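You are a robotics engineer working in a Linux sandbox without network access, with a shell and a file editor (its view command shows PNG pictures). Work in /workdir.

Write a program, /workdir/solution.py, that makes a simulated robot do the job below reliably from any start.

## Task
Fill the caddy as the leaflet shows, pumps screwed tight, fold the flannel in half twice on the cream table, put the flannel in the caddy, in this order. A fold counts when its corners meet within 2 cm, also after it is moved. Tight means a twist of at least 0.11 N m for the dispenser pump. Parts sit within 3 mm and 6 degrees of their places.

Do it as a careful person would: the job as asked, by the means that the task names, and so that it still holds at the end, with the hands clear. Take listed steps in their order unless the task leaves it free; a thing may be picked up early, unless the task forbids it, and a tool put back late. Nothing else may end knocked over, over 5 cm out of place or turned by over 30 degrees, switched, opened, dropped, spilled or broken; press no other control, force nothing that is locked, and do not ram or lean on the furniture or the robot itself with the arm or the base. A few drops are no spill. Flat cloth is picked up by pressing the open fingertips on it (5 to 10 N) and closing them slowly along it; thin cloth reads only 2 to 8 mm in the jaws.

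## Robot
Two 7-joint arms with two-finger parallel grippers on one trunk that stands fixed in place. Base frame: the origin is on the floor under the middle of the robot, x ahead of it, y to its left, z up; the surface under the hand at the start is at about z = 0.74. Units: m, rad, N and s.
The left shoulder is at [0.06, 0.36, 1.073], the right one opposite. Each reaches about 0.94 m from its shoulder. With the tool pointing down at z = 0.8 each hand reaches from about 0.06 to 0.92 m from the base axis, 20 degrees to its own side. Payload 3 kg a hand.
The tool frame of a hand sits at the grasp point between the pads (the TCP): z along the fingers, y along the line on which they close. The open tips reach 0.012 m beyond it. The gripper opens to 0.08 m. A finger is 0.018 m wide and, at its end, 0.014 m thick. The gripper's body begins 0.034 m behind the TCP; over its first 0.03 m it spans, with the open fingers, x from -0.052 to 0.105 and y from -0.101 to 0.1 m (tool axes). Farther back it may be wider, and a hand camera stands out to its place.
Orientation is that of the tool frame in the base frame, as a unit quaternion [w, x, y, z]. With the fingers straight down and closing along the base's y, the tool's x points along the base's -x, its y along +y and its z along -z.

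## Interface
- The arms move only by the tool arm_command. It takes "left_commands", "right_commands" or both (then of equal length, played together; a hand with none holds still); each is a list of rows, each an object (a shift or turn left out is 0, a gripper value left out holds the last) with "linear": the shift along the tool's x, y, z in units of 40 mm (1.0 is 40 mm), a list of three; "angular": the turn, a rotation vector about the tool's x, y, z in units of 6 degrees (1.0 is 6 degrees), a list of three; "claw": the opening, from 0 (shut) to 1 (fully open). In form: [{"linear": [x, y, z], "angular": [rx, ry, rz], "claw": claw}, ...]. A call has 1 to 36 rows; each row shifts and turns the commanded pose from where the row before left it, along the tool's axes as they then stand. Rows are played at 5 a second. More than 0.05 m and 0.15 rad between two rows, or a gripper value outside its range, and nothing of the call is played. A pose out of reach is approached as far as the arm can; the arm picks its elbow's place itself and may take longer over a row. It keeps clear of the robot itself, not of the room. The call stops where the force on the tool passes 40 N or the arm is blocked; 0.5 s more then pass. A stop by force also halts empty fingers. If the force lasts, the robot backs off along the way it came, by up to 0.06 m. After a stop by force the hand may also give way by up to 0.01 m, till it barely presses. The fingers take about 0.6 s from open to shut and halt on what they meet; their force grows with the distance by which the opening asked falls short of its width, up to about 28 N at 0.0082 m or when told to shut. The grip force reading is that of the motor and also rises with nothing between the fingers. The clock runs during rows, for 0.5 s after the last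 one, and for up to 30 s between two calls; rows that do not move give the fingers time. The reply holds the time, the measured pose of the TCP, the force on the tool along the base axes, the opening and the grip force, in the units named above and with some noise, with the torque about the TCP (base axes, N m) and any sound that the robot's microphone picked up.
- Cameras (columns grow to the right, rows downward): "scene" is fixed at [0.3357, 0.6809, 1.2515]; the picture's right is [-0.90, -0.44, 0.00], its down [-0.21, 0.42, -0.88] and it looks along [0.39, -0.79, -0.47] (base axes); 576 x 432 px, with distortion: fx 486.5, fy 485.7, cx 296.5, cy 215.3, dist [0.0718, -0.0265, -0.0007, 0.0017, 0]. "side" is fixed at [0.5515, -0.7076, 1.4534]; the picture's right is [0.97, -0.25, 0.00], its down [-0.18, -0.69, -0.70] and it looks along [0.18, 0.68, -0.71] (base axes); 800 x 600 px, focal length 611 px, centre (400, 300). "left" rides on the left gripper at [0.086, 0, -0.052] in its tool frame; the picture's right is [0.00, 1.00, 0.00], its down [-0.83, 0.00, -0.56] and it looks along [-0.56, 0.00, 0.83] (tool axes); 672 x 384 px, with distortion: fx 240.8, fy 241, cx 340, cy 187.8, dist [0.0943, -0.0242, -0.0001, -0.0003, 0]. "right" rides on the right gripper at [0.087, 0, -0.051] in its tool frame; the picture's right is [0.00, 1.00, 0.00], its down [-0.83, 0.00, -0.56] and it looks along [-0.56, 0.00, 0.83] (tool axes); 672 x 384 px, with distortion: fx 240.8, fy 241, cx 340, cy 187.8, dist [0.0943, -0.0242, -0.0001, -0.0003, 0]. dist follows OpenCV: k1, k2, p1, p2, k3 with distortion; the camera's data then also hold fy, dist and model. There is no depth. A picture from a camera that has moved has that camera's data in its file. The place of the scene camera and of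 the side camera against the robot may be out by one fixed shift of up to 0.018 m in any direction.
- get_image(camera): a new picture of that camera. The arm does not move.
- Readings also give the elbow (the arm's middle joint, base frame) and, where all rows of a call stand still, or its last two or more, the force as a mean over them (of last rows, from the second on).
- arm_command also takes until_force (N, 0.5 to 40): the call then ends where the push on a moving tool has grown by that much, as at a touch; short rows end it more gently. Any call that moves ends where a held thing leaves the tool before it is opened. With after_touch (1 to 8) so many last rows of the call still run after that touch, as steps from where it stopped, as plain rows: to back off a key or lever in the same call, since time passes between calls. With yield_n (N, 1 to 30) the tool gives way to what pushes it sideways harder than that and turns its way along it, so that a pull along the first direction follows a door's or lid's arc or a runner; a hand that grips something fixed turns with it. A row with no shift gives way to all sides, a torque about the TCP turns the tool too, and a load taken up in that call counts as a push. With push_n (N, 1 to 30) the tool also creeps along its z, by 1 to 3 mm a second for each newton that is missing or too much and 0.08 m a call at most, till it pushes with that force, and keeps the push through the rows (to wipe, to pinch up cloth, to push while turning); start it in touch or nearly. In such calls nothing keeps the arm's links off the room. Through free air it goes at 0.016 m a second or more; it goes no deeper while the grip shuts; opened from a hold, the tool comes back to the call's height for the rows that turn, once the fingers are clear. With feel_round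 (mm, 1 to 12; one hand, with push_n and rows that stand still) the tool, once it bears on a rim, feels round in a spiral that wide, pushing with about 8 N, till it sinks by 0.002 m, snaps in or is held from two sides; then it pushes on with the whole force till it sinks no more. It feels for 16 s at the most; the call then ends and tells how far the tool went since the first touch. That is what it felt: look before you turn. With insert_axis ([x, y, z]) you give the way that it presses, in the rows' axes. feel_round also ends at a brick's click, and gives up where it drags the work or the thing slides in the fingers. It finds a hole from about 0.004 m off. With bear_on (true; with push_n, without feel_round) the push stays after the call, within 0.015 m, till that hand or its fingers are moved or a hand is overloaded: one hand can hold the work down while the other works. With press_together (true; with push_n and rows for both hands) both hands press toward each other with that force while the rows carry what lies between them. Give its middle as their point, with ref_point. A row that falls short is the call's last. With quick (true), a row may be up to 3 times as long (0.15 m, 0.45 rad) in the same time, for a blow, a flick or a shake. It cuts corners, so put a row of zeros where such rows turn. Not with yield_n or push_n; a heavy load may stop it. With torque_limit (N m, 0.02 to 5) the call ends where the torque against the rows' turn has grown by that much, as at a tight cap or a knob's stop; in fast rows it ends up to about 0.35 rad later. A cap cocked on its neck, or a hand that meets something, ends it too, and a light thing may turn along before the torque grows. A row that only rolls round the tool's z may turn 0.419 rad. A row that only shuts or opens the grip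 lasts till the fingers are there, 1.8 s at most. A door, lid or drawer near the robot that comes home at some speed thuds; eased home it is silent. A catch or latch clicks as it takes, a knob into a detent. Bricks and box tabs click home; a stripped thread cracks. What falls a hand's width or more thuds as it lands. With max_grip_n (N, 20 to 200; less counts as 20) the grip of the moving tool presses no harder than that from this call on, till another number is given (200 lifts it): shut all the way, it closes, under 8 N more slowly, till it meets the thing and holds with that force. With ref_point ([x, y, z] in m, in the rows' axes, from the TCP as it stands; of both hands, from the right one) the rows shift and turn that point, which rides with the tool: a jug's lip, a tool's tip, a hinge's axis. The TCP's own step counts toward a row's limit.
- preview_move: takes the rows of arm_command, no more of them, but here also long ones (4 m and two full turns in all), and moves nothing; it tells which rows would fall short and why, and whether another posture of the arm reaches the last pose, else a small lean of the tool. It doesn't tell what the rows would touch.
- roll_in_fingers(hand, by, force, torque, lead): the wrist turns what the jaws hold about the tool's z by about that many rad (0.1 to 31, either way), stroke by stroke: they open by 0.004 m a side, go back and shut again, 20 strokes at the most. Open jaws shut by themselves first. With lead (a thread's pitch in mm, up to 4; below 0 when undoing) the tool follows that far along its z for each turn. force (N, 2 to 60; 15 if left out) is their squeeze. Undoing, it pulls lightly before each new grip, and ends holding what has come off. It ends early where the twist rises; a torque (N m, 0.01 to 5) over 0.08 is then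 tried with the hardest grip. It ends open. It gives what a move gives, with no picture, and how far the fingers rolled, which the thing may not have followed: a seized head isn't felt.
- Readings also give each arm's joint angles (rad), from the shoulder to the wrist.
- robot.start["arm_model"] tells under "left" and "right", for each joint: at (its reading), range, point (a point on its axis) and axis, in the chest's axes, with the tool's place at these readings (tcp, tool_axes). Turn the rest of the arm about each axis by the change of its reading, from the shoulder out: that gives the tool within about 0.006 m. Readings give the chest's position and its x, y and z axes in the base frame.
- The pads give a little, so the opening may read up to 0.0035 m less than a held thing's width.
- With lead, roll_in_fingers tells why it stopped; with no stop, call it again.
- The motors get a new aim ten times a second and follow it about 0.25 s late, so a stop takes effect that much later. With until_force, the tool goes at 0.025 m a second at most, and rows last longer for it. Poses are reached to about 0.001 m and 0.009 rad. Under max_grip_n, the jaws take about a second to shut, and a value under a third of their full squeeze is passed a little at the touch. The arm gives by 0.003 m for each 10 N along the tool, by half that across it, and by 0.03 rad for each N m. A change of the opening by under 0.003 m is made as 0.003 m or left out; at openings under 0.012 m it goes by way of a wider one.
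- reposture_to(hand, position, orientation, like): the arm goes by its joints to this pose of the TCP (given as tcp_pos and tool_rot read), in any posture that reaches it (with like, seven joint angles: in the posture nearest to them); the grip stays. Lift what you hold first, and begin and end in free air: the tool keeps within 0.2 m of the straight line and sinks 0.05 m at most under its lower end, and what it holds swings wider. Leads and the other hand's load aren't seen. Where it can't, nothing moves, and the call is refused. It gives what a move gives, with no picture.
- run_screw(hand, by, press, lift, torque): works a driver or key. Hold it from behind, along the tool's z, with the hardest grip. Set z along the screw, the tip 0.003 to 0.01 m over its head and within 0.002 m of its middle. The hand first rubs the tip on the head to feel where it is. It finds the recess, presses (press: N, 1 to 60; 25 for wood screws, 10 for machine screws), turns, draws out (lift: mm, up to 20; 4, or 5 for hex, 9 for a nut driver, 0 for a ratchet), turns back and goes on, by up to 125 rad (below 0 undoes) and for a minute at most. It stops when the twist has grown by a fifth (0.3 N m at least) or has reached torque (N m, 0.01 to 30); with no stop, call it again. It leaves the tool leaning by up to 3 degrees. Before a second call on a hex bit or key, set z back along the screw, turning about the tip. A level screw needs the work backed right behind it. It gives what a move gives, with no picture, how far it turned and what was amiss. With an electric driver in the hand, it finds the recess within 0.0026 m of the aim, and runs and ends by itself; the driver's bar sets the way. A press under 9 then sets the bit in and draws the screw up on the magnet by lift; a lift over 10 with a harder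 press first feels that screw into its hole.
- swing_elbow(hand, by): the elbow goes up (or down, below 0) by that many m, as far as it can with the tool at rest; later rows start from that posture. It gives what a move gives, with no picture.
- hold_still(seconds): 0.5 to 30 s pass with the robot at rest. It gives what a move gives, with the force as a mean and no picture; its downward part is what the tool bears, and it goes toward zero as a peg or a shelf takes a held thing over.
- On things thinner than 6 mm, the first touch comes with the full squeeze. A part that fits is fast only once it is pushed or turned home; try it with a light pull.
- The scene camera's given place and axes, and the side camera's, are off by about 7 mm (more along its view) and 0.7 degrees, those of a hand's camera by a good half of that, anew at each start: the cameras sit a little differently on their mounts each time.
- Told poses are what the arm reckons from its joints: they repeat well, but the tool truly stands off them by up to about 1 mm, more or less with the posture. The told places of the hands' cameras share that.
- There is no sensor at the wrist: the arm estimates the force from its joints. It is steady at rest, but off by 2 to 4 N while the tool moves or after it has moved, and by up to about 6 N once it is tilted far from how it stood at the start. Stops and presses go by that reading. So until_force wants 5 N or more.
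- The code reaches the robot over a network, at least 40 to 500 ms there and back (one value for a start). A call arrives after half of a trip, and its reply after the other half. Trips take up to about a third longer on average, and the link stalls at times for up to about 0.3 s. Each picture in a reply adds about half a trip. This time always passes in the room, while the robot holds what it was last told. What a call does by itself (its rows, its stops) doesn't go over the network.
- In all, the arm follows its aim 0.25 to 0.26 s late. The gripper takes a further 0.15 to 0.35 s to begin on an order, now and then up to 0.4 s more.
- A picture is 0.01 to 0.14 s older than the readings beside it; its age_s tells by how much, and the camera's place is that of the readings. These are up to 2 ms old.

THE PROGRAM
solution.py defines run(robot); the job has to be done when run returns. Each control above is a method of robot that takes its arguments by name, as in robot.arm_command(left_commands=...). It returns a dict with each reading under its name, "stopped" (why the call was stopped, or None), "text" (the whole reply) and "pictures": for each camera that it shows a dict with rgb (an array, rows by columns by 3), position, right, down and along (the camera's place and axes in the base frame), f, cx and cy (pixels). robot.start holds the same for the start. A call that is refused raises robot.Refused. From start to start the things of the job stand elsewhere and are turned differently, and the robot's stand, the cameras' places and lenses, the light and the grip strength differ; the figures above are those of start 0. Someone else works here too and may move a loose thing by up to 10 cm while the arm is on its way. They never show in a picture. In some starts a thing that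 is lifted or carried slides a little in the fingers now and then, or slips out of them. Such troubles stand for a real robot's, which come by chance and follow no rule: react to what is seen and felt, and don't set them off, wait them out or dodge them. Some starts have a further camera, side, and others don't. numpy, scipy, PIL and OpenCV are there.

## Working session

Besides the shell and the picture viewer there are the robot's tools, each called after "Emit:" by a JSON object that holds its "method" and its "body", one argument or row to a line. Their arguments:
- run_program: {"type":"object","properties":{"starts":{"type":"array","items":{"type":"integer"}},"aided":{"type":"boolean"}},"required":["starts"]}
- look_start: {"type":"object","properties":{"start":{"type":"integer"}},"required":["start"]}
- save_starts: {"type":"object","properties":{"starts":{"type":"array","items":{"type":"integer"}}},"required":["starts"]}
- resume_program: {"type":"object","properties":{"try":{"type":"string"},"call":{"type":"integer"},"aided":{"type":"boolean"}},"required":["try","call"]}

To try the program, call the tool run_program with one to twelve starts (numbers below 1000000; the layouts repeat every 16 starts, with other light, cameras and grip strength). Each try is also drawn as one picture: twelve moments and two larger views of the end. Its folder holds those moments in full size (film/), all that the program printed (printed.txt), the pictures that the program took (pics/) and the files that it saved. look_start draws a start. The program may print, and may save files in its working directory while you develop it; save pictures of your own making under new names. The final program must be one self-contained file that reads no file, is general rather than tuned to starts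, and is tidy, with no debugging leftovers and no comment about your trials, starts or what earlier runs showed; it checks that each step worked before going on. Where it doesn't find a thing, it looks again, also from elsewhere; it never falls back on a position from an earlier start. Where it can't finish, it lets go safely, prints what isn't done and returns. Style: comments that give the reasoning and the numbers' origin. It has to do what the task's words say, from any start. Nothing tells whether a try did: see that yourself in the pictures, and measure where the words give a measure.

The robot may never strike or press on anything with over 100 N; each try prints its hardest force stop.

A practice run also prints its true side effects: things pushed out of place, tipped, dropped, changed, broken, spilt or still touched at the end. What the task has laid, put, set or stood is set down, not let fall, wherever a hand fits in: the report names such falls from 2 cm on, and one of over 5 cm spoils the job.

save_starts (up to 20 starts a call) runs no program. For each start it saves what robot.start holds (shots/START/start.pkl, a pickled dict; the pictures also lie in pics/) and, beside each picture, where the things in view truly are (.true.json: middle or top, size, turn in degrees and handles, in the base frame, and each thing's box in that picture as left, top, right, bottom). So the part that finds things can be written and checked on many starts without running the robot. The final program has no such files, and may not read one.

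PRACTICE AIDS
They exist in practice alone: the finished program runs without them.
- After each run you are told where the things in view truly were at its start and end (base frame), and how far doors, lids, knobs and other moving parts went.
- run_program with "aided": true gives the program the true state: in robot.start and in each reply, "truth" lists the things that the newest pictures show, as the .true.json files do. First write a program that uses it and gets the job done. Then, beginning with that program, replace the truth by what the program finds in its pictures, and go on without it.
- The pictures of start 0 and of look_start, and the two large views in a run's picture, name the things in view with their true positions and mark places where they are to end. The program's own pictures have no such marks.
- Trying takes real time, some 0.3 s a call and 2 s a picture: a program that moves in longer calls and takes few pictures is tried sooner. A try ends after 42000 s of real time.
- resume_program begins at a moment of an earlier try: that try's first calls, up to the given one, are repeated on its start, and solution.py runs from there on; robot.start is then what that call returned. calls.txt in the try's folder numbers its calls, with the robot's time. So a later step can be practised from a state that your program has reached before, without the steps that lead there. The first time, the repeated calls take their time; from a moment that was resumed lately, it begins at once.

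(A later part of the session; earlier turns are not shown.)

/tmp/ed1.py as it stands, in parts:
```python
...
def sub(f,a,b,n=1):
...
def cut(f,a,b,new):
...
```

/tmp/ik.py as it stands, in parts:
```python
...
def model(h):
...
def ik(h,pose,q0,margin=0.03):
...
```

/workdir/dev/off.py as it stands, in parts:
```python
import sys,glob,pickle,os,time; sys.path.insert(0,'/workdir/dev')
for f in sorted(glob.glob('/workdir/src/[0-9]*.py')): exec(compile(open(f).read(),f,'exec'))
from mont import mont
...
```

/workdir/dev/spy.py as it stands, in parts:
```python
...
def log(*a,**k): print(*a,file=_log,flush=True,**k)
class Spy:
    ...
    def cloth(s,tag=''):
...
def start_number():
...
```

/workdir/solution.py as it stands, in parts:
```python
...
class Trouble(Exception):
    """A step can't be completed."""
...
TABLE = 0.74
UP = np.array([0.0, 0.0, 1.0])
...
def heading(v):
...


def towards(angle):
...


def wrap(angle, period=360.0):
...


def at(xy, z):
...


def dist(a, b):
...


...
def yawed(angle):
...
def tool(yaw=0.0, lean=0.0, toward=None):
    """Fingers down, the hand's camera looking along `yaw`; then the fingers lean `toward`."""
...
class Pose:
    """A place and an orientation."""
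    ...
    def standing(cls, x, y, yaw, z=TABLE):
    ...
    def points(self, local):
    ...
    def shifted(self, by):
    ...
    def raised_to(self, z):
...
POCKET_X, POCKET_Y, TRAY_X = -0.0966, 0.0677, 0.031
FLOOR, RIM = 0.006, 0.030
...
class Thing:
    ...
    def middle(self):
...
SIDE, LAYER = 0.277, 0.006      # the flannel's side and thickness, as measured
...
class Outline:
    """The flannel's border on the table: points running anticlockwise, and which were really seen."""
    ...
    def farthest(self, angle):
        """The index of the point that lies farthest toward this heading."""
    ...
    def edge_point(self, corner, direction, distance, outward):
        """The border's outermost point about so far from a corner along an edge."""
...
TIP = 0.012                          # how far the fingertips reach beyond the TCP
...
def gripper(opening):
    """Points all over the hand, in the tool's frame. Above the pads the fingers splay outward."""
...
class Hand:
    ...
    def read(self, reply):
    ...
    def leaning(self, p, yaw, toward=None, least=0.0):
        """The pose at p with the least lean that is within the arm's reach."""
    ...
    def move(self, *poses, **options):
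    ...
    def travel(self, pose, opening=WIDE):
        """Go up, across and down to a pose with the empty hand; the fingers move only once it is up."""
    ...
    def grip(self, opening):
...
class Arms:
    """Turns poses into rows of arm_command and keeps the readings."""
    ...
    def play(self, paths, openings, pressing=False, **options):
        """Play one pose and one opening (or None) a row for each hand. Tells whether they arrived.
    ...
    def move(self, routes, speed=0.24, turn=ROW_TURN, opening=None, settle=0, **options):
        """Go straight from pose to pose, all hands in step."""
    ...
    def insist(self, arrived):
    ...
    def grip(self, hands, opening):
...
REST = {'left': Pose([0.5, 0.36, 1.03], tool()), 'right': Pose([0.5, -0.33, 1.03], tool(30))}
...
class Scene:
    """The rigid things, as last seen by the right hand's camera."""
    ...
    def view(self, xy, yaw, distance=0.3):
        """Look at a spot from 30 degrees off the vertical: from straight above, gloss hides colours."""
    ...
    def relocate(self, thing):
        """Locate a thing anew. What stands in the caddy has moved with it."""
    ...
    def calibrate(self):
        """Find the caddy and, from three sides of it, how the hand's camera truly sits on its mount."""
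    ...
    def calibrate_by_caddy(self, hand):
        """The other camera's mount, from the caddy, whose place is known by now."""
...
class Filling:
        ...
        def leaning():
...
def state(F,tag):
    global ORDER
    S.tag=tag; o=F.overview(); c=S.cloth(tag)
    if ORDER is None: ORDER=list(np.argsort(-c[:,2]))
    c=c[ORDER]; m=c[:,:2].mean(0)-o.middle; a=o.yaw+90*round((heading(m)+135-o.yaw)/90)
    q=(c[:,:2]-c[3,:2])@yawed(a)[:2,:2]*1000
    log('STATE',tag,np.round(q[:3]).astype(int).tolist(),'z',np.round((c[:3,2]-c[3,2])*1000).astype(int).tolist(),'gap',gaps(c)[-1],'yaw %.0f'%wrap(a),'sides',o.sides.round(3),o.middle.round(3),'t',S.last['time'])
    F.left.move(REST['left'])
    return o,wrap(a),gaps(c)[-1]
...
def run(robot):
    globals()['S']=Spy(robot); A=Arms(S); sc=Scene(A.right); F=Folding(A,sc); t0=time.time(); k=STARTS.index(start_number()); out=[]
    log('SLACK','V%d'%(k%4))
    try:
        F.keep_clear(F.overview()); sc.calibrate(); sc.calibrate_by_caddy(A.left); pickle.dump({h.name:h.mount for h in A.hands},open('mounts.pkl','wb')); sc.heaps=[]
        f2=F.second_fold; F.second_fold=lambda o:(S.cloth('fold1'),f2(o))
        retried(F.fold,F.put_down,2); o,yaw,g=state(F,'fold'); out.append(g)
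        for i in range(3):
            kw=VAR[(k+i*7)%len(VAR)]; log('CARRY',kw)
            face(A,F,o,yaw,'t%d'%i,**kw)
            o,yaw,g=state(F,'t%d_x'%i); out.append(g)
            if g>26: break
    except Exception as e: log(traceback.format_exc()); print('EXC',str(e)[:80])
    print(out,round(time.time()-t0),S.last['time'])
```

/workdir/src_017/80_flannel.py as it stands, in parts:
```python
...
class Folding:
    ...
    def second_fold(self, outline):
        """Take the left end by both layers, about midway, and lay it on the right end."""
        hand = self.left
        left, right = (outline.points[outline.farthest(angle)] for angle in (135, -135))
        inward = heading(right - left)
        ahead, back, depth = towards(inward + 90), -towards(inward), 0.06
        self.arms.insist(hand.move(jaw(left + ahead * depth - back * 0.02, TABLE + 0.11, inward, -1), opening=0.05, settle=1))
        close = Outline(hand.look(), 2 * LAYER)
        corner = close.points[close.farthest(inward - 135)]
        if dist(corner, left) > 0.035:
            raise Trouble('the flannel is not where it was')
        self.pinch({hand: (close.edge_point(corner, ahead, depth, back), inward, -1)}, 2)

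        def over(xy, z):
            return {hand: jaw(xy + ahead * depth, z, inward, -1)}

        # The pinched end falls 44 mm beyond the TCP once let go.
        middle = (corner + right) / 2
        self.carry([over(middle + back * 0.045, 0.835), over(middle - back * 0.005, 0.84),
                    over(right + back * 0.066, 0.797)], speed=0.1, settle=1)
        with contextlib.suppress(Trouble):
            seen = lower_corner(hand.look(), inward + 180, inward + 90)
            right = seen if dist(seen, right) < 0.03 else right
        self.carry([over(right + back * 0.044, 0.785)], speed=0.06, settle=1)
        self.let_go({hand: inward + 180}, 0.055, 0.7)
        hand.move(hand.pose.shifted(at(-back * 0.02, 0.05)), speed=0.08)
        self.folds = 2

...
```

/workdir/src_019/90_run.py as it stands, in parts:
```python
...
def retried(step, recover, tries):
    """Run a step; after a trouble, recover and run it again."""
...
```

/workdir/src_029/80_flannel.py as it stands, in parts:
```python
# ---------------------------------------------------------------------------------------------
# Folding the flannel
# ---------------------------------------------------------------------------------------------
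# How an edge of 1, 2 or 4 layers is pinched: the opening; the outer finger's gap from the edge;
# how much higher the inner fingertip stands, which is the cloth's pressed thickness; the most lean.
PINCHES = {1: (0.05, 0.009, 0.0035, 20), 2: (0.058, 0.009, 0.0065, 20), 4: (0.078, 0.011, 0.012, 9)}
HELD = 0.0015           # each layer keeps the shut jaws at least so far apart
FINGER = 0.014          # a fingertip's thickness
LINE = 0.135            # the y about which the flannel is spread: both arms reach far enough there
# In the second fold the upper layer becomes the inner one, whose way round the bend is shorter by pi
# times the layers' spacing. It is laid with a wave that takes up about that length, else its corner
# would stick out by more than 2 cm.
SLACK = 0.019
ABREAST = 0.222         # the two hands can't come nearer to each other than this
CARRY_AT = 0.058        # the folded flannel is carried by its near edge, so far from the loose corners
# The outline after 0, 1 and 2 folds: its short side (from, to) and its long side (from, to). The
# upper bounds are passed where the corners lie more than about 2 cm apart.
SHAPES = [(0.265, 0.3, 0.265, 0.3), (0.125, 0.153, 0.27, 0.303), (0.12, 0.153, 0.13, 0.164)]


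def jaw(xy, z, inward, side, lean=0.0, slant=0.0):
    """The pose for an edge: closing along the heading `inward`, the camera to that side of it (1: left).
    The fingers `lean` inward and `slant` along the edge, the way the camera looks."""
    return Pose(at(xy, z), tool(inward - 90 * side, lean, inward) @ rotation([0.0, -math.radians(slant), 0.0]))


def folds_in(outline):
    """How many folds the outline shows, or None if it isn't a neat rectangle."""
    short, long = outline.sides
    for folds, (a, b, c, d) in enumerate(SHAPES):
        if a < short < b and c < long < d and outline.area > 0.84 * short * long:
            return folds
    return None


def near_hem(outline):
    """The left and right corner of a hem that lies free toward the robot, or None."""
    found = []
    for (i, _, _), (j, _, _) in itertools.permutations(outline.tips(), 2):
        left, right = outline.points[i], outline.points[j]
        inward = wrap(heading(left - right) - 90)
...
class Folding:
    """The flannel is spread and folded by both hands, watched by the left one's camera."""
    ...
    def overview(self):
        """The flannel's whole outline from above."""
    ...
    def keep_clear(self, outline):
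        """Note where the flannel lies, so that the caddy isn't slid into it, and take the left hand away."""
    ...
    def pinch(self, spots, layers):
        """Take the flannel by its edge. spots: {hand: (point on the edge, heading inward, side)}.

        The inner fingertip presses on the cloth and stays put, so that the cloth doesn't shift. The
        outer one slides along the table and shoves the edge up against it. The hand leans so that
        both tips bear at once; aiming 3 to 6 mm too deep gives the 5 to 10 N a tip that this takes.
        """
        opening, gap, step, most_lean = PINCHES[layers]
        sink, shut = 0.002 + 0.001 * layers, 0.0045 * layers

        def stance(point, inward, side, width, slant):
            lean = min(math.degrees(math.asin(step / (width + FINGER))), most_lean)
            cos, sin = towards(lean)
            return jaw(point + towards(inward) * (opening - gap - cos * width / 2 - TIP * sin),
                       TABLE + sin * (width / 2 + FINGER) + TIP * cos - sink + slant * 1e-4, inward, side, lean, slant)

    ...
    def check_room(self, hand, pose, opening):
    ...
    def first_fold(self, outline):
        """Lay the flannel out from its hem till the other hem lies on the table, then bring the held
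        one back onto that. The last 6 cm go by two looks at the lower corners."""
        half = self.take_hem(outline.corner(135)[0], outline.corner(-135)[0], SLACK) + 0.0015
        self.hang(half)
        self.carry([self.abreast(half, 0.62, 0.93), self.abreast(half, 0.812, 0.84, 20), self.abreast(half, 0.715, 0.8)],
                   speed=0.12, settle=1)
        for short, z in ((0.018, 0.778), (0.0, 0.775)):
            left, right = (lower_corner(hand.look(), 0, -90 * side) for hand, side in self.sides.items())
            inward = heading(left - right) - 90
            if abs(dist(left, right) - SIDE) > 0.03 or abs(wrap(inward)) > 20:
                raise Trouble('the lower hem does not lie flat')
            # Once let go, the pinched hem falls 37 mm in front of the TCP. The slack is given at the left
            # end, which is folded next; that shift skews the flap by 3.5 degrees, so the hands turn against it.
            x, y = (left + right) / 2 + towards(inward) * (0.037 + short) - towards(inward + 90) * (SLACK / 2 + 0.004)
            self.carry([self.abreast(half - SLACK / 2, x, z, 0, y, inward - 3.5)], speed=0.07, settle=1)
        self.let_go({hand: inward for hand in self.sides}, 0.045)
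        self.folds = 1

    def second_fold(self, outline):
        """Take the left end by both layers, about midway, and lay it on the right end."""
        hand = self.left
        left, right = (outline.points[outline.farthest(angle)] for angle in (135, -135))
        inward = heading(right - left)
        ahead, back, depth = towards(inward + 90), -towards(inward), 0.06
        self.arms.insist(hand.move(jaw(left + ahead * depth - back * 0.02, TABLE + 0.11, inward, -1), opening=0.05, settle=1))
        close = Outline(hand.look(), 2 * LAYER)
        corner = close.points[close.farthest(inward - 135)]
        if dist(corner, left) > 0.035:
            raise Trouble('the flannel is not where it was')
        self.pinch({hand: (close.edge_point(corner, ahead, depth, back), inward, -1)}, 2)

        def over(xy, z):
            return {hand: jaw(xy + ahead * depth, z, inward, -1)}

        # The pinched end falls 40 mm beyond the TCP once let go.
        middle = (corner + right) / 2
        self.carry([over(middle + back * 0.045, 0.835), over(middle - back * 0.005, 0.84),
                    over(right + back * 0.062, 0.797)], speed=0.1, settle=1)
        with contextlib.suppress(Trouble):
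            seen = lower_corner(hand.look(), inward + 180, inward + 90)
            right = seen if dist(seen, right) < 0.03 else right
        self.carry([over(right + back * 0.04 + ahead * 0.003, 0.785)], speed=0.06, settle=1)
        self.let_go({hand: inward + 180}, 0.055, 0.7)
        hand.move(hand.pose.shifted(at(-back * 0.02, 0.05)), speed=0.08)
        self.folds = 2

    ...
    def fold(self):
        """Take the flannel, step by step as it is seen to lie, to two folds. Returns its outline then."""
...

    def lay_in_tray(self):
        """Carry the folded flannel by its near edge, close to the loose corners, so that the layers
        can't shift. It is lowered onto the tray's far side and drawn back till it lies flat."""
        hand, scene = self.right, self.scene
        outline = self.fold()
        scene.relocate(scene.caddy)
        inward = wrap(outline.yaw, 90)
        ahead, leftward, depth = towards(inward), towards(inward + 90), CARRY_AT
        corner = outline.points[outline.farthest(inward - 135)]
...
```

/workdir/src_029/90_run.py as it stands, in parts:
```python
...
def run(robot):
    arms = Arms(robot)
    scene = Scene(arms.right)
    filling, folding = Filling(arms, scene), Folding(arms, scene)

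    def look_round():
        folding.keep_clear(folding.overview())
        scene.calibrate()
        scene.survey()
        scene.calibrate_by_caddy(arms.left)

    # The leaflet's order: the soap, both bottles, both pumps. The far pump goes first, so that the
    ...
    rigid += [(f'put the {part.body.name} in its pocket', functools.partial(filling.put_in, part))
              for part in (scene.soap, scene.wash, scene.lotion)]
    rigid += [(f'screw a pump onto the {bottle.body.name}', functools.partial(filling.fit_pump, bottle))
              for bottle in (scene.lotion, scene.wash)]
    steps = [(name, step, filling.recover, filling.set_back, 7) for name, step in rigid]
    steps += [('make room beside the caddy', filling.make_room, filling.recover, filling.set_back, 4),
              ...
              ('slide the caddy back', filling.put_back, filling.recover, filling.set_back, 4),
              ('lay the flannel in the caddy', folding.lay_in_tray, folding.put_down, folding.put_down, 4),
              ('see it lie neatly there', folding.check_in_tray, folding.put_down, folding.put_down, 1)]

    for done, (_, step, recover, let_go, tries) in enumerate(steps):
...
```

```bash
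cd /workdir; cat > /tmp/edit1.py <<'E'
exec(open('/tmp/ed1.py').read())
f='80_flannel.py'
sub(f,"""# How an edge of 1, 2 or 4 layers is pinched: the opening; the outer finger's gap from the edge;
# how much higher the inner fingertip stands, which is the cloth's pressed thickness; the most lean.
PINCHES = {1: (0.05, 0.009, 0.0035, 20), 2: (0.058, 0.009, 0.0065, 20), 4: (0.078, 0.011, 0.012, 9)}
""","""# How an edge of 1 or 2 layers is pinched: the opening; the outer finger's gap from the edge; how
# much higher the inner fingertip stands, which is the cloth's pressed thickness.
PINCHES = {1: (0.05, 0.009, 0.0035), 2: (0.058, 0.009, 0.0065)}
""")
sub(f,"opening, gap, step, most_lean = PINCHES[layers]","opening, gap, step = PINCHES[layers]")
sub(f,"(width + FINGER))), most_lean)","(width + FINGER))), 20)")
sub(f,"CARRY_AT = 0.058        # the folded flannel is carried by its near edge, so far from the loose corners\n","")
sub(f,"""            # Once let go, the pinched hem falls 37 mm""","""            # Once let go, the pinched hem falls 30 mm""")
sub(f,"(0.037 + short) - towards(inward + 90) * (SLACK / 2 + 0.004)","(0.03 + short) - towards(inward + 90) * (SLACK / 2 + 0.001)")
sub(f,"# The pinched end falls 40 mm","# The pinched end falls 44 mm")
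sub(f,"right + back * 0.04 + ahead * 0.003","right + back * 0.044 - ahead * 0.002")
cut(f,"    def lay_in_tray(self):",None,"")
s=open('/workdir/src/'+f).read().rstrip()+'\n\n\n'; open('/workdir/src/'+f,'w').write(s)
open('/workdir/src/85_stowing.py','w').write('''# ---------------------------------------------------------------------------------------------
# Laying the folded flannel in the tray. A pinch from above would shift its four layers against each
# other. So it is slid part way over the table's edge and clamped by its faces, near the loose corners.
# ---------------------------------------------------------------------------------------------
BRINK = 0.551           # the x to which the fingertips go: 4 mm short of the table's rounded edge
OVERHANG = 0.025        # so much of the flannel is between the fingers then
CARRY_AT = 0.05         # the grip's distance from the loose corners
CARRY_Y = 0.05          # where along the table's edge that is done: both arms reach it, clear of the caddy
HALF = 0.071            # half the folded flannel's side


def clamping(xy, z, inward, lean):
    """The right hand's pose for the flannel's edge, given by the point between its fingertips."""
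    pose = jaw(xy, z, inward, -1, lean)
    return pose.shifted(-pose.R[:, 2] * TIP)


def near_edge(outline, inward):
    """The point of the folded flannel's near edge by which it is carried."""
    corner = outline.points[outline.farthest(inward - 135)]
    return outline.edge_point(corner, towards(inward + 90), CARRY_AT, -towards(inward))


def laying(middle, level, inward, lean):
    """Poses that touch the hanging flannel down on its far side and draw it back till it lies flat round `middle`."""
    edge = middle - towards(inward) * HALF - towards(inward + 90) * (HALF - CARRY_AT)
    return [clamping(edge + towards(inward) * ahead, level + above, inward, lean)
            for ahead, above in ((0.135, 0.2), (0.135, 0.14), (0.13, 0.112), (0.062, 0.068), (0.036, 0.032))]


class Stowing:
    """The left hand slides the flannel and the right one carries it."""

    def __init__(self, folding):
        self.folding, self.arms, self.scene = folding, folding.arms, folding.scene
        self.left, self.right = self.arms.hands

    def slide_to_brink(self, outline):
        """Fingertips that sink 7 mm into the stack press with some 4 N, and it follows them as a whole, 4 mm behind."""
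        hand, inward = self.left, wrap(outline.yaw, 90)
        press = Pose.standing(0.08, HALF - CARRY_AT, 0.0, TABLE + TIP + 0.015) @ Pose([0, 0, 0], tool(-90))
        start = Pose.standing(*near_edge(outline, inward), inward, 0.0) @ press
        end = Pose.standing(BRINK - OVERHANG - 0.004, CARRY_Y, 0.0, 0.0) @ press
        self.folding.check_room(hand, start, 0.04)
        hand.travel(start.shifted(UP * 0.025), 0.04)
        self.arms.insist(hand.move(start, speed=0.04, settle=2, pressing=True)
                         and hand.move(end, speed=0.05, turn=2, settle=1, pressing=True))
        hand.move(end.shifted(UP * 0.03), speed=0.1)
        hand.travel(REST['left'])

    def clamp(self, lean):
        """Come in level round the overhang, close loosely on it, and tip up to `lean` before shutting:
        so far the layers are free to slide, and they slide back alike when it is let go at that lean."""
        hand = self.right
        hand.travel(jaw([BRINK - OVERHANG, CARRY_Y], TABLE + 0.12, 0, -1), 0.078)
        x, y = near_edge(Outline(hand.look(), 4 * LAYER), 0)
        if abs(BRINK - x - OVERHANG) > 0.007 or abs(y - CARRY_Y) > 0.03:
            raise Trouble("the flannel does not jut out over the table's edge as it should")
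        clear = [jaw([0.48, y], 0.86, 0, -1, 10), jaw([0.47, y], 0.75, 0, -1, 90)]
        # The overhang droops, so the lower finger comes in 4 cm under the table's top and scoops it up.
        scoop = [clamping([BRINK, y], z, 0, 90) for z in np.linspace(TABLE - 0.002, TABLE + 0.012, 6)]
        arrived = (hand.move(*clear) and hand.move(scoop[0], speed=0.1, settle=1)
                   and self.arms.play({hand: scoop[1:]}, np.linspace(0.078, 0.028, 6)[1:])
                   and hand.move(clamping([BRINK + 0.003, y], TABLE + 0.016, 0, lean), turn=6))
        if arrived:
            hand.grip(0.0)
        if not arrived or hand.width < 4 * HELD:
            hand.grip(0.04)
            hand.move(hand.pose.shifted(-hand.pose.R[:, 2] * 0.05), clear[0], speed=0.1)
            raise Trouble("the flannel's edge could not be taken")
        self.folding.holders = [hand]
        # The hand comes upright as it lifts: leaning, its wrist would reach its stop on the way.
        self.carry([jaw([x, y], z, 0, -1, lean * share)
                    for x, z, share in ((0.565, 0.8, 0.8), (0.61, 0.87, 0.3), (0.63, 0.93, 0.0))], speed=0.1)

    def carry(self, poses, **options):
        self.folding.carry([{self.right: pose} for pose in poses], 4, **options)

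    def lay(self, way):
        """Carry the flannel over the pumps, which its lower edge clears at 1.04 m, and lay it down along `way`."""
        hand = self.right
        over = hand.leaning(at(way[0].xy, 1.04), heading(-way[0].R[:, 0]))
        self.carry([hand.pose.raised_to(1.04), over, *way[:2]], speed=0.15, settle=2)
        self.carry(way[2:], speed=0.07, settle=1)
        self.folding.open_up(0.036)
        hand.move(hand.pose.shifted(-hand.pose.R[:, 2] * 0.05), speed=0.05)

    def stow(self):
        self.slide_to_brink(self.folding.fold())
        self.scene.relocate(self.scene.caddy)

    def check_in_tray(self):
        caddy = self.scene.caddy.pose
        outline = Outline(self.scene.view(caddy.points([TRAY_X, 0.0, 0.0])[:2], 0), FLOOR + 4 * LAYER)
        if dist(outline.middle, caddy.points([TRAY_X, 0.0, 0.0])[:2]) > 0.035 or outline.sides[1] > 0.19:
            raise Trouble('the flannel does not lie neatly in the tray')


''')
E
python3 /tmp/edit1.py
cat > dev/e18.py <<'E'
# ---- cloth trials: face grip, carry on the table
import os
ORDER=None
def gaps(c): return np.round(sorted(np.linalg.norm((c[i]-c[j])[:2])*1000 for i in range(4) for j in range(i))).astype(int).tolist()
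def look(h,tag): S.tag=tag; return h.look()
def state(F,tag):
    global ORDER
    S.tag=tag; o=F.overview(); c=S.cloth(tag)
    if ORDER is None: ORDER=list(np.argsort(-c[:,2]))
    c=c[ORDER]; m=c[:,:2].mean(0)-o.middle; a=o.yaw+90*round((heading(m)+135-o.yaw)/90)
    q=(c[:,:2]-c[3,:2])@yawed(a)[:2,:2]*1000
    log('STATE',tag,np.round(q[:3]).astype(int).tolist(),'z',np.round((c[:3,2]-c[3,2])*1000).astype(int).tolist(),'gap',gaps(c)[-1],'yaw %.0f'%wrap(a),'sides',o.sides.round(3),o.middle.round(3),'t',S.last['time'])
    return o,wrap(a),gaps(c)[-1]
def lc(*a,f=lower_corner): r=f(*a); log('  lower corner',r); S.cloth('  '); return r
lower_corner=lc
def ne(o,i,f=near_edge): r=f(o,i); log('  near edge',r); S.cloth('  edge'); return r
near_edge=ne
VAR=[dict(grip=g,rel=r) for g,r in((45,38),(30,30),(20,20),(45,20),(30,12),(20,3))]
STARTS=[0,4,5,16,20,21,32,36,37,48,52,53]
def run(robot):
    globals()['S']=Spy(robot); A=Arms(S); sc=Scene(A.right); F=Folding(A,sc); W=Stowing(F); t0=time.time(); k=STARTS.index(start_number()); out=[]
    try:
        F.keep_clear(F.overview()); sc.calibrate(); sc.calibrate_by_caddy(A.left); pickle.dump({h.name:h.mount for h in A.hands},open('mounts.pkl','wb')); sc.heaps=[]
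        f2=F.second_fold; F.second_fold=lambda o:(S.cloth('fold1'),f2(o))
        retried(F.fold,F.put_down,2); o,yaw,g=state(F,'fold'); out.append(g)
        c0=W.carry; op=F.open_up
        def carry(p,**kw):
            if len(p)==3 and kw.get('speed')==0.1: look(A.right,tag+'p'); log('  pinched',A.right.width); S.cloth('  up')
            c0(p,**kw)
        def open_up(w): look(A.right,tag+'l'); S.cloth('  laid'); op(w)
        W.carry=carry; F.open_up=open_up
        for i in range(3):
            kw=VAR[(k+i*(1+k//6))%len(VAR)]; log('CARRY',kw); tag='t%d'%i
            def take(): W.slide_to_brink(o if not take.n else F.overview()); take.n=1; S.tag=tag+'c'; W.clamp(kw['grip'])
            take.n=0; retried(take,F.put_down,2)
            way=laying(np.array([0.70,0.05]),TABLE,0,kw['rel']); way[-1]=way[-1].shifted(UP*max(0,kw['rel']-30)*0.001)
            W.lay(way); A.right.travel(REST['right'])
            o,yaw,g=state(F,'t%d_x'%i); out.append(g)
            if g>26: break
    except Exception as e: log(traceback.format_exc()); print('EXC',str(e)[:80])
    print(out,round(time.time()-t0),S.last['time'])
E
sed -i 's/folding.lay_in_tray/stowing.stow/; s/folding.check_in_tray/stowing.check_in_tray/; s/^    filling, folding = Filling(arms, scene), Folding(arms, scene)$/&\n    stowing = Stowing(folding)/' src/90_run.py
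cat src/[0-9]*.py dev/spy.py dev/e18.py > solution.py; python3 -m pyflakes solution.py 2>/dev/null | head; python3 -c "import ast;ast.parse(open('solution.py').read())"
cat > /tmp/ik2.py <<'E'
import sys; sys.path.insert(0,'/tmp')
from ik import *
for rel in (38,30,20):
    q=np.array(model('right')['at'])
    for p in [jaw([0.63,0.05],1.04,0,-1)]+laying(np.array([0.70,0.05]),TABLE,0,rel):
        q,e=ik('right',p,q); print(rel,p.p,q,'%.2f'%e,'low %.3f'%p.points(gripper(0.036))[:,2].min())
E
./py /tmp/ik2.py
```

```text
38 [0.63 0.05 1.04] [ 0.35  0.53  0.35  1.43 -0.19  1.21 -0.84] 0.00 low 1.028
38 [0.76 0.03 0.95] [ 0.54  0.71 -0.02  1.52 -0.77  0.43 -0.42] 0.00 low 0.913
38 [0.76 0.03 0.89] [ 0.57  0.81 -0.08  1.49 -0.82  0.36 -0.33] 0.00 low 0.853
38 [0.75 0.03 0.86] [ 0.59  0.85 -0.11  1.49 -0.85  0.32 -0.27] 0.00 low 0.825
38 [0.68 0.03 0.82] [ 0.78  0.82 -0.29  1.7  -1.02  0.19  0.03] 0.00 low 0.781
38 [0.66 0.03 0.78] [ 0.88  0.87 -0.39  1.73 -1.1   0.13  0.2 ] 0.00 low 0.745
30 [0.63 0.05 1.04] [ 0.35  0.53  0.35  1.43 -0.19  1.21 -0.84] 0.00 low 1.028
30 [0.76 0.03 0.95] [ 0.46  0.73  0.09  1.44 -0.59  0.58 -0.62] 0.00 low 0.923
30 [0.76 0.03 0.89] [ 0.48  0.83  0.05  1.44 -0.63  0.49 -0.56] 0.00 low 0.864
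30 [0.75 0.03 0.86] [ 0.5   0.86  0.03  1.44 -0.65  0.45 -0.52] 0.00 low 0.836
30 [0.69 0.03 0.82] [ 0.63  0.8  -0.1   1.68 -0.77  0.3  -0.3 ] 0.00 low 0.792
30 [0.66 0.03 0.78] [ 0.71  0.83 -0.18  1.73 -0.83  0.22 -0.17] 0.00 low 0.756
20 [0.63 0.05 1.04] [ 0.35  0.53  0.35  1.43 -0.19  1.21 -0.84] 0.00 low 1.028
20 [0.76 0.03 0.95] [ 0.4   0.79  0.19  1.29 -0.43  0.8  -0.8 ] 0.00 low 0.929
20 [0.76 0.03 0.89] [ 0.41  0.88  0.16  1.3  -0.46  0.71 -0.76] 0.00 low 0.869
20 [0.75 0.03 0.86] [ 0.42  0.91  0.15  1.32 -0.47  0.66 -0.74] 0.00 low 0.841
20 [0.69 0.03 0.82] [ 0.48  0.81  0.09  1.62 -0.55  0.47 -0.58] 0.00 low 0.797
20 [0.66 0.03 0.78] [ 0.53  0.83  0.04  1.68 -0.59  0.39 -0.49] 0.00 low 0.761
```

```bash
cd /workdir; sed -i 's/np.array(\[0.70,0.05\])/np.array([0.70,0.08])/' dev/e18.py; cat src/[0-9]*.py dev/spy.py dev/e18.py > solution.py
```

```text
(no output)
```

Emit:
{"method": "run_program", "body": {
  "starts": [0,4,5,16],
  "aided": true
}}

```text
start 0: the program ran to its end; ended at 285 s after 152 calls; force stops 0; side effects: none; picture: runs/033_start0/film.png
truly, at the start (base frame, m): caddy middle [0.823, -0.261, 0.755], turned -95.0 degrees; hand wash bottle middle [0.597, -0.214, 0.789], turned -89.0 degrees; hand lotion bottle middle [0.65, -0.313, 0.789], turned -86.0 degrees; soap bar middle [0.634, -0.119, 0.771], turned -3.0 degrees; dispenser pump middle [0.641, -0.386, 0.805], turned -90.0 degrees; dispenser pump middle [0.641, -0.446, 0.805], turned -90.0 degrees; flannel middle [0.765, 0.273, 0.761], its own corners [[0.864, 0.297, 0.744], [0.808, 0.173, 0.743], [0.818, 0.22, 0.769], [0.692, 0.39, 0.743]], 31% lying open; cream table top [0.915, -0.02, 0.74], turned -90.0 degrees; caddy top [0.82, -0.292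, 0.746], turned -95.0 degrees; pump holder middle [0.648, -0.416, 0.777], turned -90.0 degrees
truly, at the end (base frame, m): caddy middle [0.823, -0.261, 0.755], turned -95.0 degrees; hand wash bottle middle [0.597, -0.214, 0.789], turned -89.0 degrees; hand lotion bottle middle [0.65, -0.313, 0.789], turned -86.0 degrees; soap bar middle [0.634, -0.119, 0.771], turned -3.0 degrees; dispenser pump middle [0.641, -0.386, 0.805], turned -90.0 degrees; dispenser pump middle [0.641, -0.446, 0.805], turned -90.0 degrees; flannel middle [0.696, 0.07, 0.753], its own corners [[0.628, 0.017, 0.765], [0.63, 0.006, 0.757], [0.632, 0.008, 0.749], [0.618, 0.018, 0.743]], 27% lying open; cream table top [0.915, -0.02, 0.74], turned -90.0 degrees; caddy top [0.82, -0.292, 0.746], turned -95.0 degrees; pump holder middle [0.648, -0.416, 0.777], turned -90.0 degrees
[8, 11, 15, 17] 1809 284.6

start 4: the program ran to its end; ended at 295 s after 163 calls; force stops 0; side effects: none; picture: runs/033_start4/film.png
truly, at the start (base frame, m): caddy middle [0.851, -0.329, 0.755], turned -92.0 degrees; hand wash bottle middle [0.633, -0.181, 0.789], turned -79.0 degrees; hand lotion bottle middle [0.636, -0.295, 0.789], turned -102.0 degrees; soap bar middle [0.705, -0.157, 0.771], turned 8.0 degrees; dispenser pump middle [0.639, -0.427, 0.805], turned -108.0 degrees; dispenser pump middle [0.62, -0.484, 0.805], turned -108.0 degrees; flannel middle [0.765, 0.273, 0.761], its own corners [[0.864, 0.296, 0.744], [0.808, 0.173, 0.743], [0.818, 0.22, 0.769], [0.692, 0.39, 0.743]], 31% lying open; cream table top [0.915, -0.02, 0.74], turned -90.0 degrees; caddy top [0.85, -0.36, 0.746], turned -92.0 degrees; pump holder middle [0.636, -0.457, 0.777], turned -108.0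 degrees
truly, at the end (base frame, m): caddy middle [0.851, -0.329, 0.755], turned -92.0 degrees; hand wash bottle middle [0.633, -0.181, 0.789], turned -79.0 degrees; hand lotion bottle middle [0.636, -0.295, 0.789], turned -102.0 degrees; soap bar middle [0.705, -0.157, 0.771], turned 8.0 degrees; dispenser pump middle [0.639, -0.427, 0.805], turned -108.0 degrees; dispenser pump middle [0.62, -0.484, 0.805], turned -108.0 degrees; flannel middle [0.696, 0.076, 0.754], its own corners [[0.628, 0.026, 0.765], [0.63, 0.007, 0.754], [0.626, 0.023, 0.749], [0.615, 0.027, 0.743]], 28% lying open; cream table top [0.915, -0.02, 0.74], turned -90.0 degrees; caddy top [0.85, -0.36, 0.746], turned -92.0 degrees; pump holder middle [0.636, -0.457, 0.777], turned -108.0 degrees
Trying again: the flannel does not jut out over the table's edge as it should
[21, 22, 18, 25] 1837 294.9

start 5: the program ran to its end; ended at 328 s after 151 calls; force stops 0; side effects: none; picture: runs/033_start5/film.png
truly, at the start (base frame, m): caddy middle [0.816, -0.211, 0.755], turned -87.0 degrees; hand wash bottle middle [0.613, -0.192, 0.789], turned -92.0 degrees; hand lotion bottle middle [0.647, -0.305, 0.789], turned -75.0 degrees; soap bar middle [0.597, -0.13, 0.771], turned 3.0 degrees; dispenser pump middle [0.677, -0.401, 0.805], turned -122.0 degrees; dispenser pump middle [0.645, -0.451, 0.805], turned -122.0 degrees; flannel middle [0.765, 0.273, 0.761], its own corners [[0.864, 0.296, 0.744], [0.808, 0.173, 0.743], [0.818, 0.22, 0.769], [0.692, 0.39, 0.743]], 31% lying open; cream table top [0.915, -0.02, 0.74], turned -90.0 degrees; caddy top [0.818, -0.242, 0.746], turned -87.0 degrees; pump holder middle [0.667, -0.43, 0.777], turned -122.0 degrees
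truly, at the end (base frame, m): caddy middle [0.816, -0.211, 0.755], turned -87.0 degrees; hand wash bottle middle [0.613, -0.192, 0.789], turned -92.0 degrees; hand lotion bottle middle [0.647, -0.305, 0.789], turned -75.0 degrees; soap bar middle [0.597, -0.13, 0.771], turned 3.0 degrees; dispenser pump middle [0.677, -0.401, 0.805], turned -122.0 degrees; dispenser pump middle [0.645, -0.451, 0.805], turned -122.0 degrees; flannel middle [0.692, 0.071, 0.753], its own corners [[0.643, 0.007, 0.763], [0.651, -0.009, 0.756], [0.631, 0.003, 0.748], [0.61, 0.012, 0.743]], 29% lying open; cream table top [0.915, -0.02, 0.74], turned -90.0 degrees; caddy top [0.818, -0.242, 0.746], turned -87.0 degrees; pump holder middle [0.667, -0.43, 0.777], turned -122.0 degrees
[16, 16, 23, 46] 2045 327.7

start 16: the program ran to its end; ended at 361 s after 163 calls; force stops 0; side effects: none; picture: runs/033_start16/film.png
truly, at the start (base frame, m): caddy middle [0.823, -0.261, 0.755], turned -95.0 degrees; hand wash bottle middle [0.597, -0.214, 0.789], turned -89.0 degrees; hand lotion bottle middle [0.65, -0.313, 0.789], turned -86.0 degrees; soap bar middle [0.634, -0.119, 0.771], turned -3.0 degrees; dispenser pump middle [0.64, -0.386, 0.805], turned -90.0 degrees; dispenser pump middle [0.641, -0.446, 0.805], turned -90.0 degrees; flannel middle [0.765, 0.273, 0.761], its own corners [[0.864, 0.296, 0.744], [0.808, 0.173, 0.743], [0.818, 0.22, 0.769], [0.692, 0.39, 0.743]], 31% lying open; cream table top [0.915, -0.02, 0.74], turned -90.0 degrees; caddy top [0.82, -0.292, 0.746], turned -95.0 degrees; pump holder middle [0.648, -0.416, 0.777], turned -90.0 degrees
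truly, at the end (base frame, m): caddy middle [0.823, -0.261, 0.755], turned -95.0 degrees; hand wash bottle middle [0.597, -0.214, 0.789], turned -89.0 degrees; hand lotion bottle middle [0.65, -0.313, 0.789], turned -86.0 degrees; soap bar middle [0.634, -0.119, 0.771], turned -3.0 degrees; dispenser pump middle [0.64, -0.386, 0.805], turned -90.0 degrees; dispenser pump middle [0.641, -0.446, 0.805], turned -90.0 degrees; flannel middle [0.7, 0.071, 0.753], its own corners [[0.651, 0.006, 0.764], [0.654, -0.002, 0.756], [0.642, 0.0, 0.748], [0.61, 0.016, 0.743]], 30% lying open; cream table top [0.915, -0.02, 0.74], turned -90.0 degrees; caddy top [0.82, -0.292, 0.746], turned -95.0 degrees; pump holder middle [0.648, -0.416, 0.777], turned -90.0 degrees
Trying again: the flannel does not jut out over the table's edge as it should
[4, 16, 24, 48] 2247 360.6
```

```bash
cd /workdir; for d in runs/033_start*; do echo == $d; grep -E "STATE|CARRY|near edge|edge cloth|pinched|up cloth|laid cloth|short|stop" $d/log.txt | cut -c1-200; done
```

```text
== runs/033_start0
#26 t=39.6 stopped in row 4 (left hand): the held thing left the tool; the commanded pose is now the measured one
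STATE fold [[1, -2], [-7, -3], [1, -4]] z [20, 14, 5] gap 8 yaw -2 sides [0.139 0.142] [0.673 0.058] t 135.3
CARRY {'grip': 45, 'rel': 38}
  near edge [0.6056 0.0433]
  edge cloth [[0.608, -0.002, 0.763], [0.6, -0.003, 0.757], [0.608, -0.004, 0.748], [0.607, 0.0, 0.743]] open 0.26 top 0.784 #80 t=135.3
  near edge [0.5212 0.0492]
  edge cloth [[0.525, 0.003, 0.76], [0.519, 0.001, 0.749], [0.529, 0.0, 0.738], [0.534, 0.005, 0.725]] open 0.28 top 0.783 #88 t=152.3
  pinched 0.0103
  up cloth [[0.546, 0.01, 0.794], [0.532, 0.004, 0.783], [0.53, 0.003, 0.764], [0.525, 0.016, 0.75]] open 0.25 top 0.794 #94 t=163.9
  laid cloth [[0.664, 0.022, 0.82], [0.65, 0.013, 0.812], [0.641, 0.016, 0.79], [0.636, 0.025, 0.779]] open 0.23 top 0.82 #98 t=174.1
STATE t0_x [[6, -2], [6, -8], [10, -6]] z [21, 14, 6] gap 11 yaw -5 sides [0.142 0.146] [0.695 0.069] t 183.7
CARRY {'grip': 30, 'rel': 30}
  near edge [0.6212 0.0545]
  edge cloth [[0.627, 0.013, 0.764], [0.626, 0.007, 0.757], [0.63, 0.008, 0.749], [0.621, 0.015, 0.743]] open 0.26 top 0.784 #104 t=183.7
  near edge [0.5266 0.0571]
  edge cloth [[0.532, 0.009, 0.764], [0.531, 0.002, 0.757], [0.536, 0.003, 0.746], [0.532, 0.01, 0.729]] open 0.26 top 0.784 #112 t=201.2
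  pinched 0.0099
  up cloth [[0.555, 0.016, 0.793], [0.53, 0.008, 0.772], [0.527, 0.011, 0.759], [0.519, 0.024, 0.757]] open 0.25 top 0.793 #118 t=213.8
  laid cloth [[0.671, 0.016, 0.807], [0.646, 0.005, 0.787], [0.642, 0.011, 0.772], [0.633, 0.022, 0.772]] open 0.24 top 0.807 #122 t=224.0
STATE t1_x [[7, 0], [10, -10], [13, -8]] z [22, 14, 6] gap 15 yaw -4 sides [0.145 0.148] [0.7   0.067] t 234.4
CARRY {'grip': 20, 'rel': 20}
  near edge [0.6261 0.0523]
  edge cloth [[0.631, 0.014, 0.765], [0.633, 0.004, 0.757], [0.636, 0.006, 0.749], [0.624, 0.015, 0.743]] open 0.27 top 0.787 #128 t=234.4
  near edge [0.525  0.0596]
  edge cloth [[0.53, 0.012, 0.764], [0.533, 0.003, 0.758], [0.536, 0.005, 0.745], [0.529, 0.013, 0.727]] open 0.28 top 0.786 #136 t=252.4
  pinched 0.0099
  up cloth [[0.557, 0.018, 0.793], [0.535, 0.01, 0.778], [0.529, 0.013, 0.764], [0.519, 0.027, 0.764]] open 0.25 top 0.793 #142 t=264.6
  laid cloth [[0.671, 0.017, 0.807], [0.651, 0.006, 0.792], [0.641, 0.011, 0.777], [0.633, 0.023, 0.78]] open 0.24 top 0.807 #146 t=274.6
STATE t2_x [[10, 0], [13, -11], [15, -8]] z [22, 14, 6] gap 17 yaw -6 sides [0.148 0.15 ] [0.697 0.068] t 284.6
== runs/033_start16
STATE fold [[0, 1], [-2, -3], [2, -3]] z [19, 12, 5] gap 4 yaw 0 sides [0.139 0.143] [0.678 0.06 ] t 163.6
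CARRY {'grip': 45, 'rel': 20}
  near edge [0.6092 0.04  ]
  edge cloth [[0.61, -0.003, 0.762], [0.608, -0.007, 0.755], [0.612, -0.007, 0.748], [0.61, -0.004, 0.743]] open 0.28 top 0.784 #79 t=163.6
  near edge [0.5185 0.0525]
  edge cloth [[0.521, 0.006, 0.755], [0.52, 0.002, 0.748], [0.528, 0.002, 0.735], [0.531, 0.006, 0.724]] open 0.27 top 0.783 #87 t=183.2
  near edge [0.5187 0.0515]
  edge cloth [[0.521, 0.006, 0.755], [0.52, 0.002, 0.748], [0.528, 0.002, 0.735], [0.531, 0.006, 0.724]] open 0.27 top 0.783 #91 t=190.8
  near edge [0.5205 0.0526]
  edge cloth [[0.523, 0.005, 0.757], [0.522, 0.001, 0.75], [0.528, 0.001, 0.738], [0.531, 0.005, 0.727]] open 0.28 top 0.783 #99 t=208.7
  pinched 0.01
  up cloth [[0.549, 0.012, 0.797], [0.53, 0.003, 0.775], [0.527, 0.004, 0.762], [0.523, 0.012, 0.754]] open 0.26 top 0.797 #105 t=222.1
  laid cloth [[0.679, 0.019, 0.811], [0.653, 0.008, 0.798], [0.641, 0.013, 0.784], [0.632, 0.024, 0.783]] open 0.23 top 0.811 #109 t=233.8
STATE t0_x [[11, -3], [13, -9], [14, -8]] z [20, 13, 6] gap 16 yaw -4 sides [0.142 0.155] [0.697 0.07 ] t 245.9
CARRY {'grip': 30, 'rel': 12}
  near edge [0.6204 0.0686]
  edge cloth [[0.627, 0.014, 0.763], [0.628, 0.008, 0.756], [0.629, 0.009, 0.749], [0.616, 0.018, 0.743]] open 0.27 top 0.787 #115 t=245.9
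  near edge [0.5234 0.0448]
  edge cloth [[0.534, -0.005, 0.764], [0.535, -0.011, 0.757], [0.537, -0.01, 0.744], [0.528, -0.002, 0.727]] open 0.26 top 0.787 #123 t=265.6
  pinched 0.01
  up cloth [[0.554, 0.004, 0.792], [0.536, -0.006, 0.775], [0.529, -0.004, 0.761], [0.518, 0.01, 0.762]] open 0.25 top 0.792 #129 t=279.9
  laid cloth [[0.68, 0.017, 0.804], [0.662, 0.006, 0.794], [0.646, 0.009, 0.781], [0.635, 0.022, 0.787]] open 0.23 top 0.804 #133 t=292.0
STATE t1_x [[19, -5], [21, -12], [20, -10]] z [21, 14, 6] gap 24 yaw -4 sides [0.144 0.161] [0.697 0.069] t 303.9
CARRY {'grip': 20, 'rel': 3}
  near edge [0.6175 0.0678]
  edge cloth [[0.632, 0.011, 0.764], [0.633, 0.004, 0.757], [0.632, 0.006, 0.749], [0.613, 0.017, 0.743]] open 0.28 top 0.788 #139 t=303.9
  near edge [0.5239 0.0456]
  edge cloth [[0.541, -0.007, 0.765], [0.542, -0.014, 0.758], [0.541, -0.012, 0.746], [0.526, -0.002, 0.727]] open 0.26 top 0.788 #147 t=323.6
  pinched 0.0092
  up cloth [[0.556, 0.0, 0.782], [0.543, -0.01, 0.768], [0.539, -0.01, 0.76], [0.525, 0.005, 0.766]] open 0.25 top 0.788 #153 t=337.3
#155 t=344.5 right hand out of reach, approached as far as the arm can: row 12 (row 12: the arm is stretched; short by 0.015 m and 0.035 rad)
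  laid cloth [[0.678, 0.013, 0.794], [0.667, 0.002, 0.783], [0.656, 0.002, 0.778], [0.643, 0.017, 0.791]] open 0.24 top 0.797 #157 t=349.2
STATE t2_x [[41, -10], [44, -18], [32, -16]] z [21, 13, 5] gap 48 yaw 0 sides [0.145 0.18 ] [0.699 0.071] t 360.6
== runs/033_start4
STATE fold [[0, -7], [2, -21], [-3, -1]] z [22, 10, 6] gap 21 yaw 0 sides [0.138 0.151] [0.679 0.058] t 133.7
CARRY {'grip': 30, 'rel': 30}
  near edge [0.6111 0.031 ]
  edge cloth [[0.612, -0.002, 0.765], [0.614, -0.016, 0.753], [0.609, 0.004, 0.749], [0.612, 0.005, 0.743]] open 0.27 top 0.78 #79 t=133.7
  near edge [0.5183 0.0516]
  edge cloth [[0.52, 0.016, 0.752], [0.525, 0.002, 0.743], [0.525, 0.022, 0.73], [0.53, 0.024, 0.725]] open 0.27 top 0.779 #87 t=150.5
  near edge [0.5189 0.0537]
  edge cloth [[0.52, 0.016, 0.752], [0.525, 0.002, 0.743], [0.525, 0.022, 0.73], [0.53, 0.024, 0.725]] open 0.27 top 0.779 #91 t=155.0
  near edge [0.5211 0.0504]
  edge cloth [[0.522, 0.013, 0.755], [0.527, -0.001, 0.746], [0.526, 0.019, 0.733], [0.531, 0.021, 0.727]] open 0.29 top 0.779 #99 t=170.1
  pinched 0.0102
  up cloth [[0.542, 0.014, 0.787], [0.534, 0.003, 0.776], [0.53, 0.026, 0.773], [0.53, 0.028, 0.766]] open 0.26 top 0.792 #105 t=180.7
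  laid cloth [[0.65, 0.023, 0.801], [0.639, 0.014, 0.785], [0.64, 0.034, 0.788], [0.64, 0.038, 0.781]] open 0.25 top 0.804 #109 t=190.7
STATE t0_x [[0, -2], [5, -18], [-1, 3]] z [19, 10, 6] gap 22 yaw -10 sides [0.141 0.15 ] [0.703 0.075] t 200.3
CARRY {'grip': 20, 'rel': 20}
  near edge [0.6292 0.064 ]
  edge cloth [[0.626, 0.03, 0.762], [0.628, 0.013, 0.753], [0.626, 0.035, 0.749], [0.626, 0.032, 0.743]] open 0.28 top 0.779 #115 t=200.3
  near edge [0.5239 0.0531]
  edge cloth [[0.525, 0.017, 0.759], [0.529, 0.001, 0.749], [0.526, 0.021, 0.739], [0.527, 0.02, 0.732]] open 0.27 top 0.779 #123 t=217.6
  pinched 0.0104
  up cloth [[0.55, 0.018, 0.787], [0.54, 0.004, 0.779], [0.539, 0.024, 0.778], [0.533, 0.026, 0.77]] open 0.26 top 0.79 #129 t=228.9
  laid cloth [[0.661, 0.024, 0.804], [0.65, 0.009, 0.793], [0.651, 0.03, 0.792], [0.645, 0.032, 0.786]] open 0.24 top 0.804 #133 t=238.9
STATE t1_x [[3, 0], [5, -18], [2, -1]] z [22, 11, 6] gap 18 yaw -7 sides [0.142 0.151] [0.7   0.074] t 248.2
CARRY {'grip': 45, 'rel': 20}
  near edge [0.6267 0.0618]
  edge cloth [[0.627, 0.029, 0.765], [0.627, 0.011, 0.754], [0.626, 0.028, 0.749], [0.624, 0.029, 0.743]] open 0.28 top 0.781 #139 t=248.2
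  near edge [0.5231 0.0527]
  edge cloth [[0.525, 0.018, 0.76], [0.528, 0.001, 0.751], [0.527, 0.017, 0.74], [0.526, 0.018, 0.731]] open 0.28 top 0.781 #147 t=265.6
  pinched 0.0106
  up cloth [[0.54, 0.02, 0.786], [0.536, 0.002, 0.776], [0.531, 0.019, 0.769], [0.527, 0.022, 0.764]] open 0.27 top 0.786 #153 t=275.4
  laid cloth [[0.665, 0.025, 0.804], [0.66, 0.007, 0.797], [0.652, 0.023, 0.793], [0.644, 0.028, 0.79]] open 0.24 top 0.804 #157 t=285.6
STATE t2_x [[13, 1], [18, -18], [11, -2]] z [22, 11, 6] gap 25 yaw -8 sides [0.153 0.155] [0.697 0.072] t 294.9
== runs/033_start5
STATE fold [[0, -3], [3, -16], [-2, -1]] z [22, 12, 6] gap 16 yaw 0 sides [0.138 0.15 ] [0.672 0.062] t 162.6
CARRY {'grip': 20, 'rel': 20}
  near edge [0.6054 0.0375]
  edge cloth [[0.606, 0.001, 0.765], [0.609, -0.012, 0.755], [0.604, 0.003, 0.749], [0.606, 0.004, 0.743]] open 0.27 top 0.783 #79 t=162.6
  near edge [0.5193 0.0502]
  edge cloth [[0.521, 0.013, 0.754], [0.525, -0.001, 0.748], [0.525, 0.014, 0.731], [0.53, 0.016, 0.725]] open 0.28 top 0.781 #87 t=182.2
  pinched 0.0095
  up cloth [[0.553, 0.014, 0.79], [0.544, 0.0, 0.783], [0.539, 0.014, 0.778], [0.532, 0.02, 0.769]] open 0.24 top 0.791 #93 t=195.4
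  laid cloth [[0.664, 0.024, 0.806], [0.655, 0.01, 0.798], [0.65, 0.024, 0.794], [0.644, 0.031, 0.785]] open 0.24 top 0.806 #97 t=206.5
STATE t0_x [[3, 1], [5, -14], [4, -4]] z [21, 14, 5] gap 16 yaw -8 sides [0.143 0.152] [0.699 0.075] t 217.9
CARRY {'grip': 45, 'rel': 20}
  near edge [0.6261 0.0627]
  edge cloth [[0.627, 0.027, 0.764], [0.627, 0.011, 0.757], [0.627, 0.022, 0.748], [0.624, 0.026, 0.743]] open 0.28 top 0.782 #103 t=217.9
  near edge [0.523  0.0525]
  edge cloth [[0.527, 0.015, 0.761], [0.53, -0.001, 0.755], [0.529, 0.01, 0.743], [0.528, 0.013, 0.732]] open 0.28 top 0.783 #111 t=237.2
  pinched 0.0095
  up cloth [[0.539, 0.016, 0.783], [0.536, 0.0, 0.772], [0.53, 0.013, 0.764], [0.525, 0.02, 0.757]] open 0.27 top 0.784 #117 t=249.5
  laid cloth [[0.662, 0.021, 0.802], [0.656, 0.007, 0.794], [0.649, 0.018, 0.791], [0.639, 0.028, 0.785]] open 0.24 top 0.802 #121 t=260.7
STATE t1_x [[14, 1], [17, -15], [12, -5]] z [21, 14, 6] gap 23 yaw -8 sides [0.153 0.154] [0.695 0.075] t 272.1
CARRY {'grip': 30, 'rel': 12}
  near edge [0.6201 0.0772]
  edge cloth [[0.629, 0.023, 0.764], [0.63, 0.007, 0.757], [0.626, 0.017, 0.749], [0.615, 0.024, 0.743]] open 0.28 top 0.786 #127 t=272.1
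  near edge [0.5227 0.0458]
  edge cloth [[0.537, -0.003, 0.763], [0.541, -0.019, 0.757], [0.536, -0.009, 0.745], [0.528, -0.004, 0.731]] open 0.28 top 0.785 #135 t=292.1
  pinched 0.0097
  up cloth [[0.548, 0.001, 0.781], [0.542, -0.016, 0.768], [0.534, -0.006, 0.762], [0.525, 0.002, 0.763]] open 0.26 top 0.786 #141 t=305.3
  laid cloth [[0.671, 0.012, 0.794], [0.664, -0.006, 0.781], [0.65, 0.005, 0.781], [0.635, 0.018, 0.785]] open 0.24 top 0.801 #145 t=316.5
STATE t2_x [[33, -7], [39, -24], [20, -10]] z [20, 13, 5] gap 46 yaw 4 sides [0.154 0.177] [0.692 0.07 ] t 327.7
```

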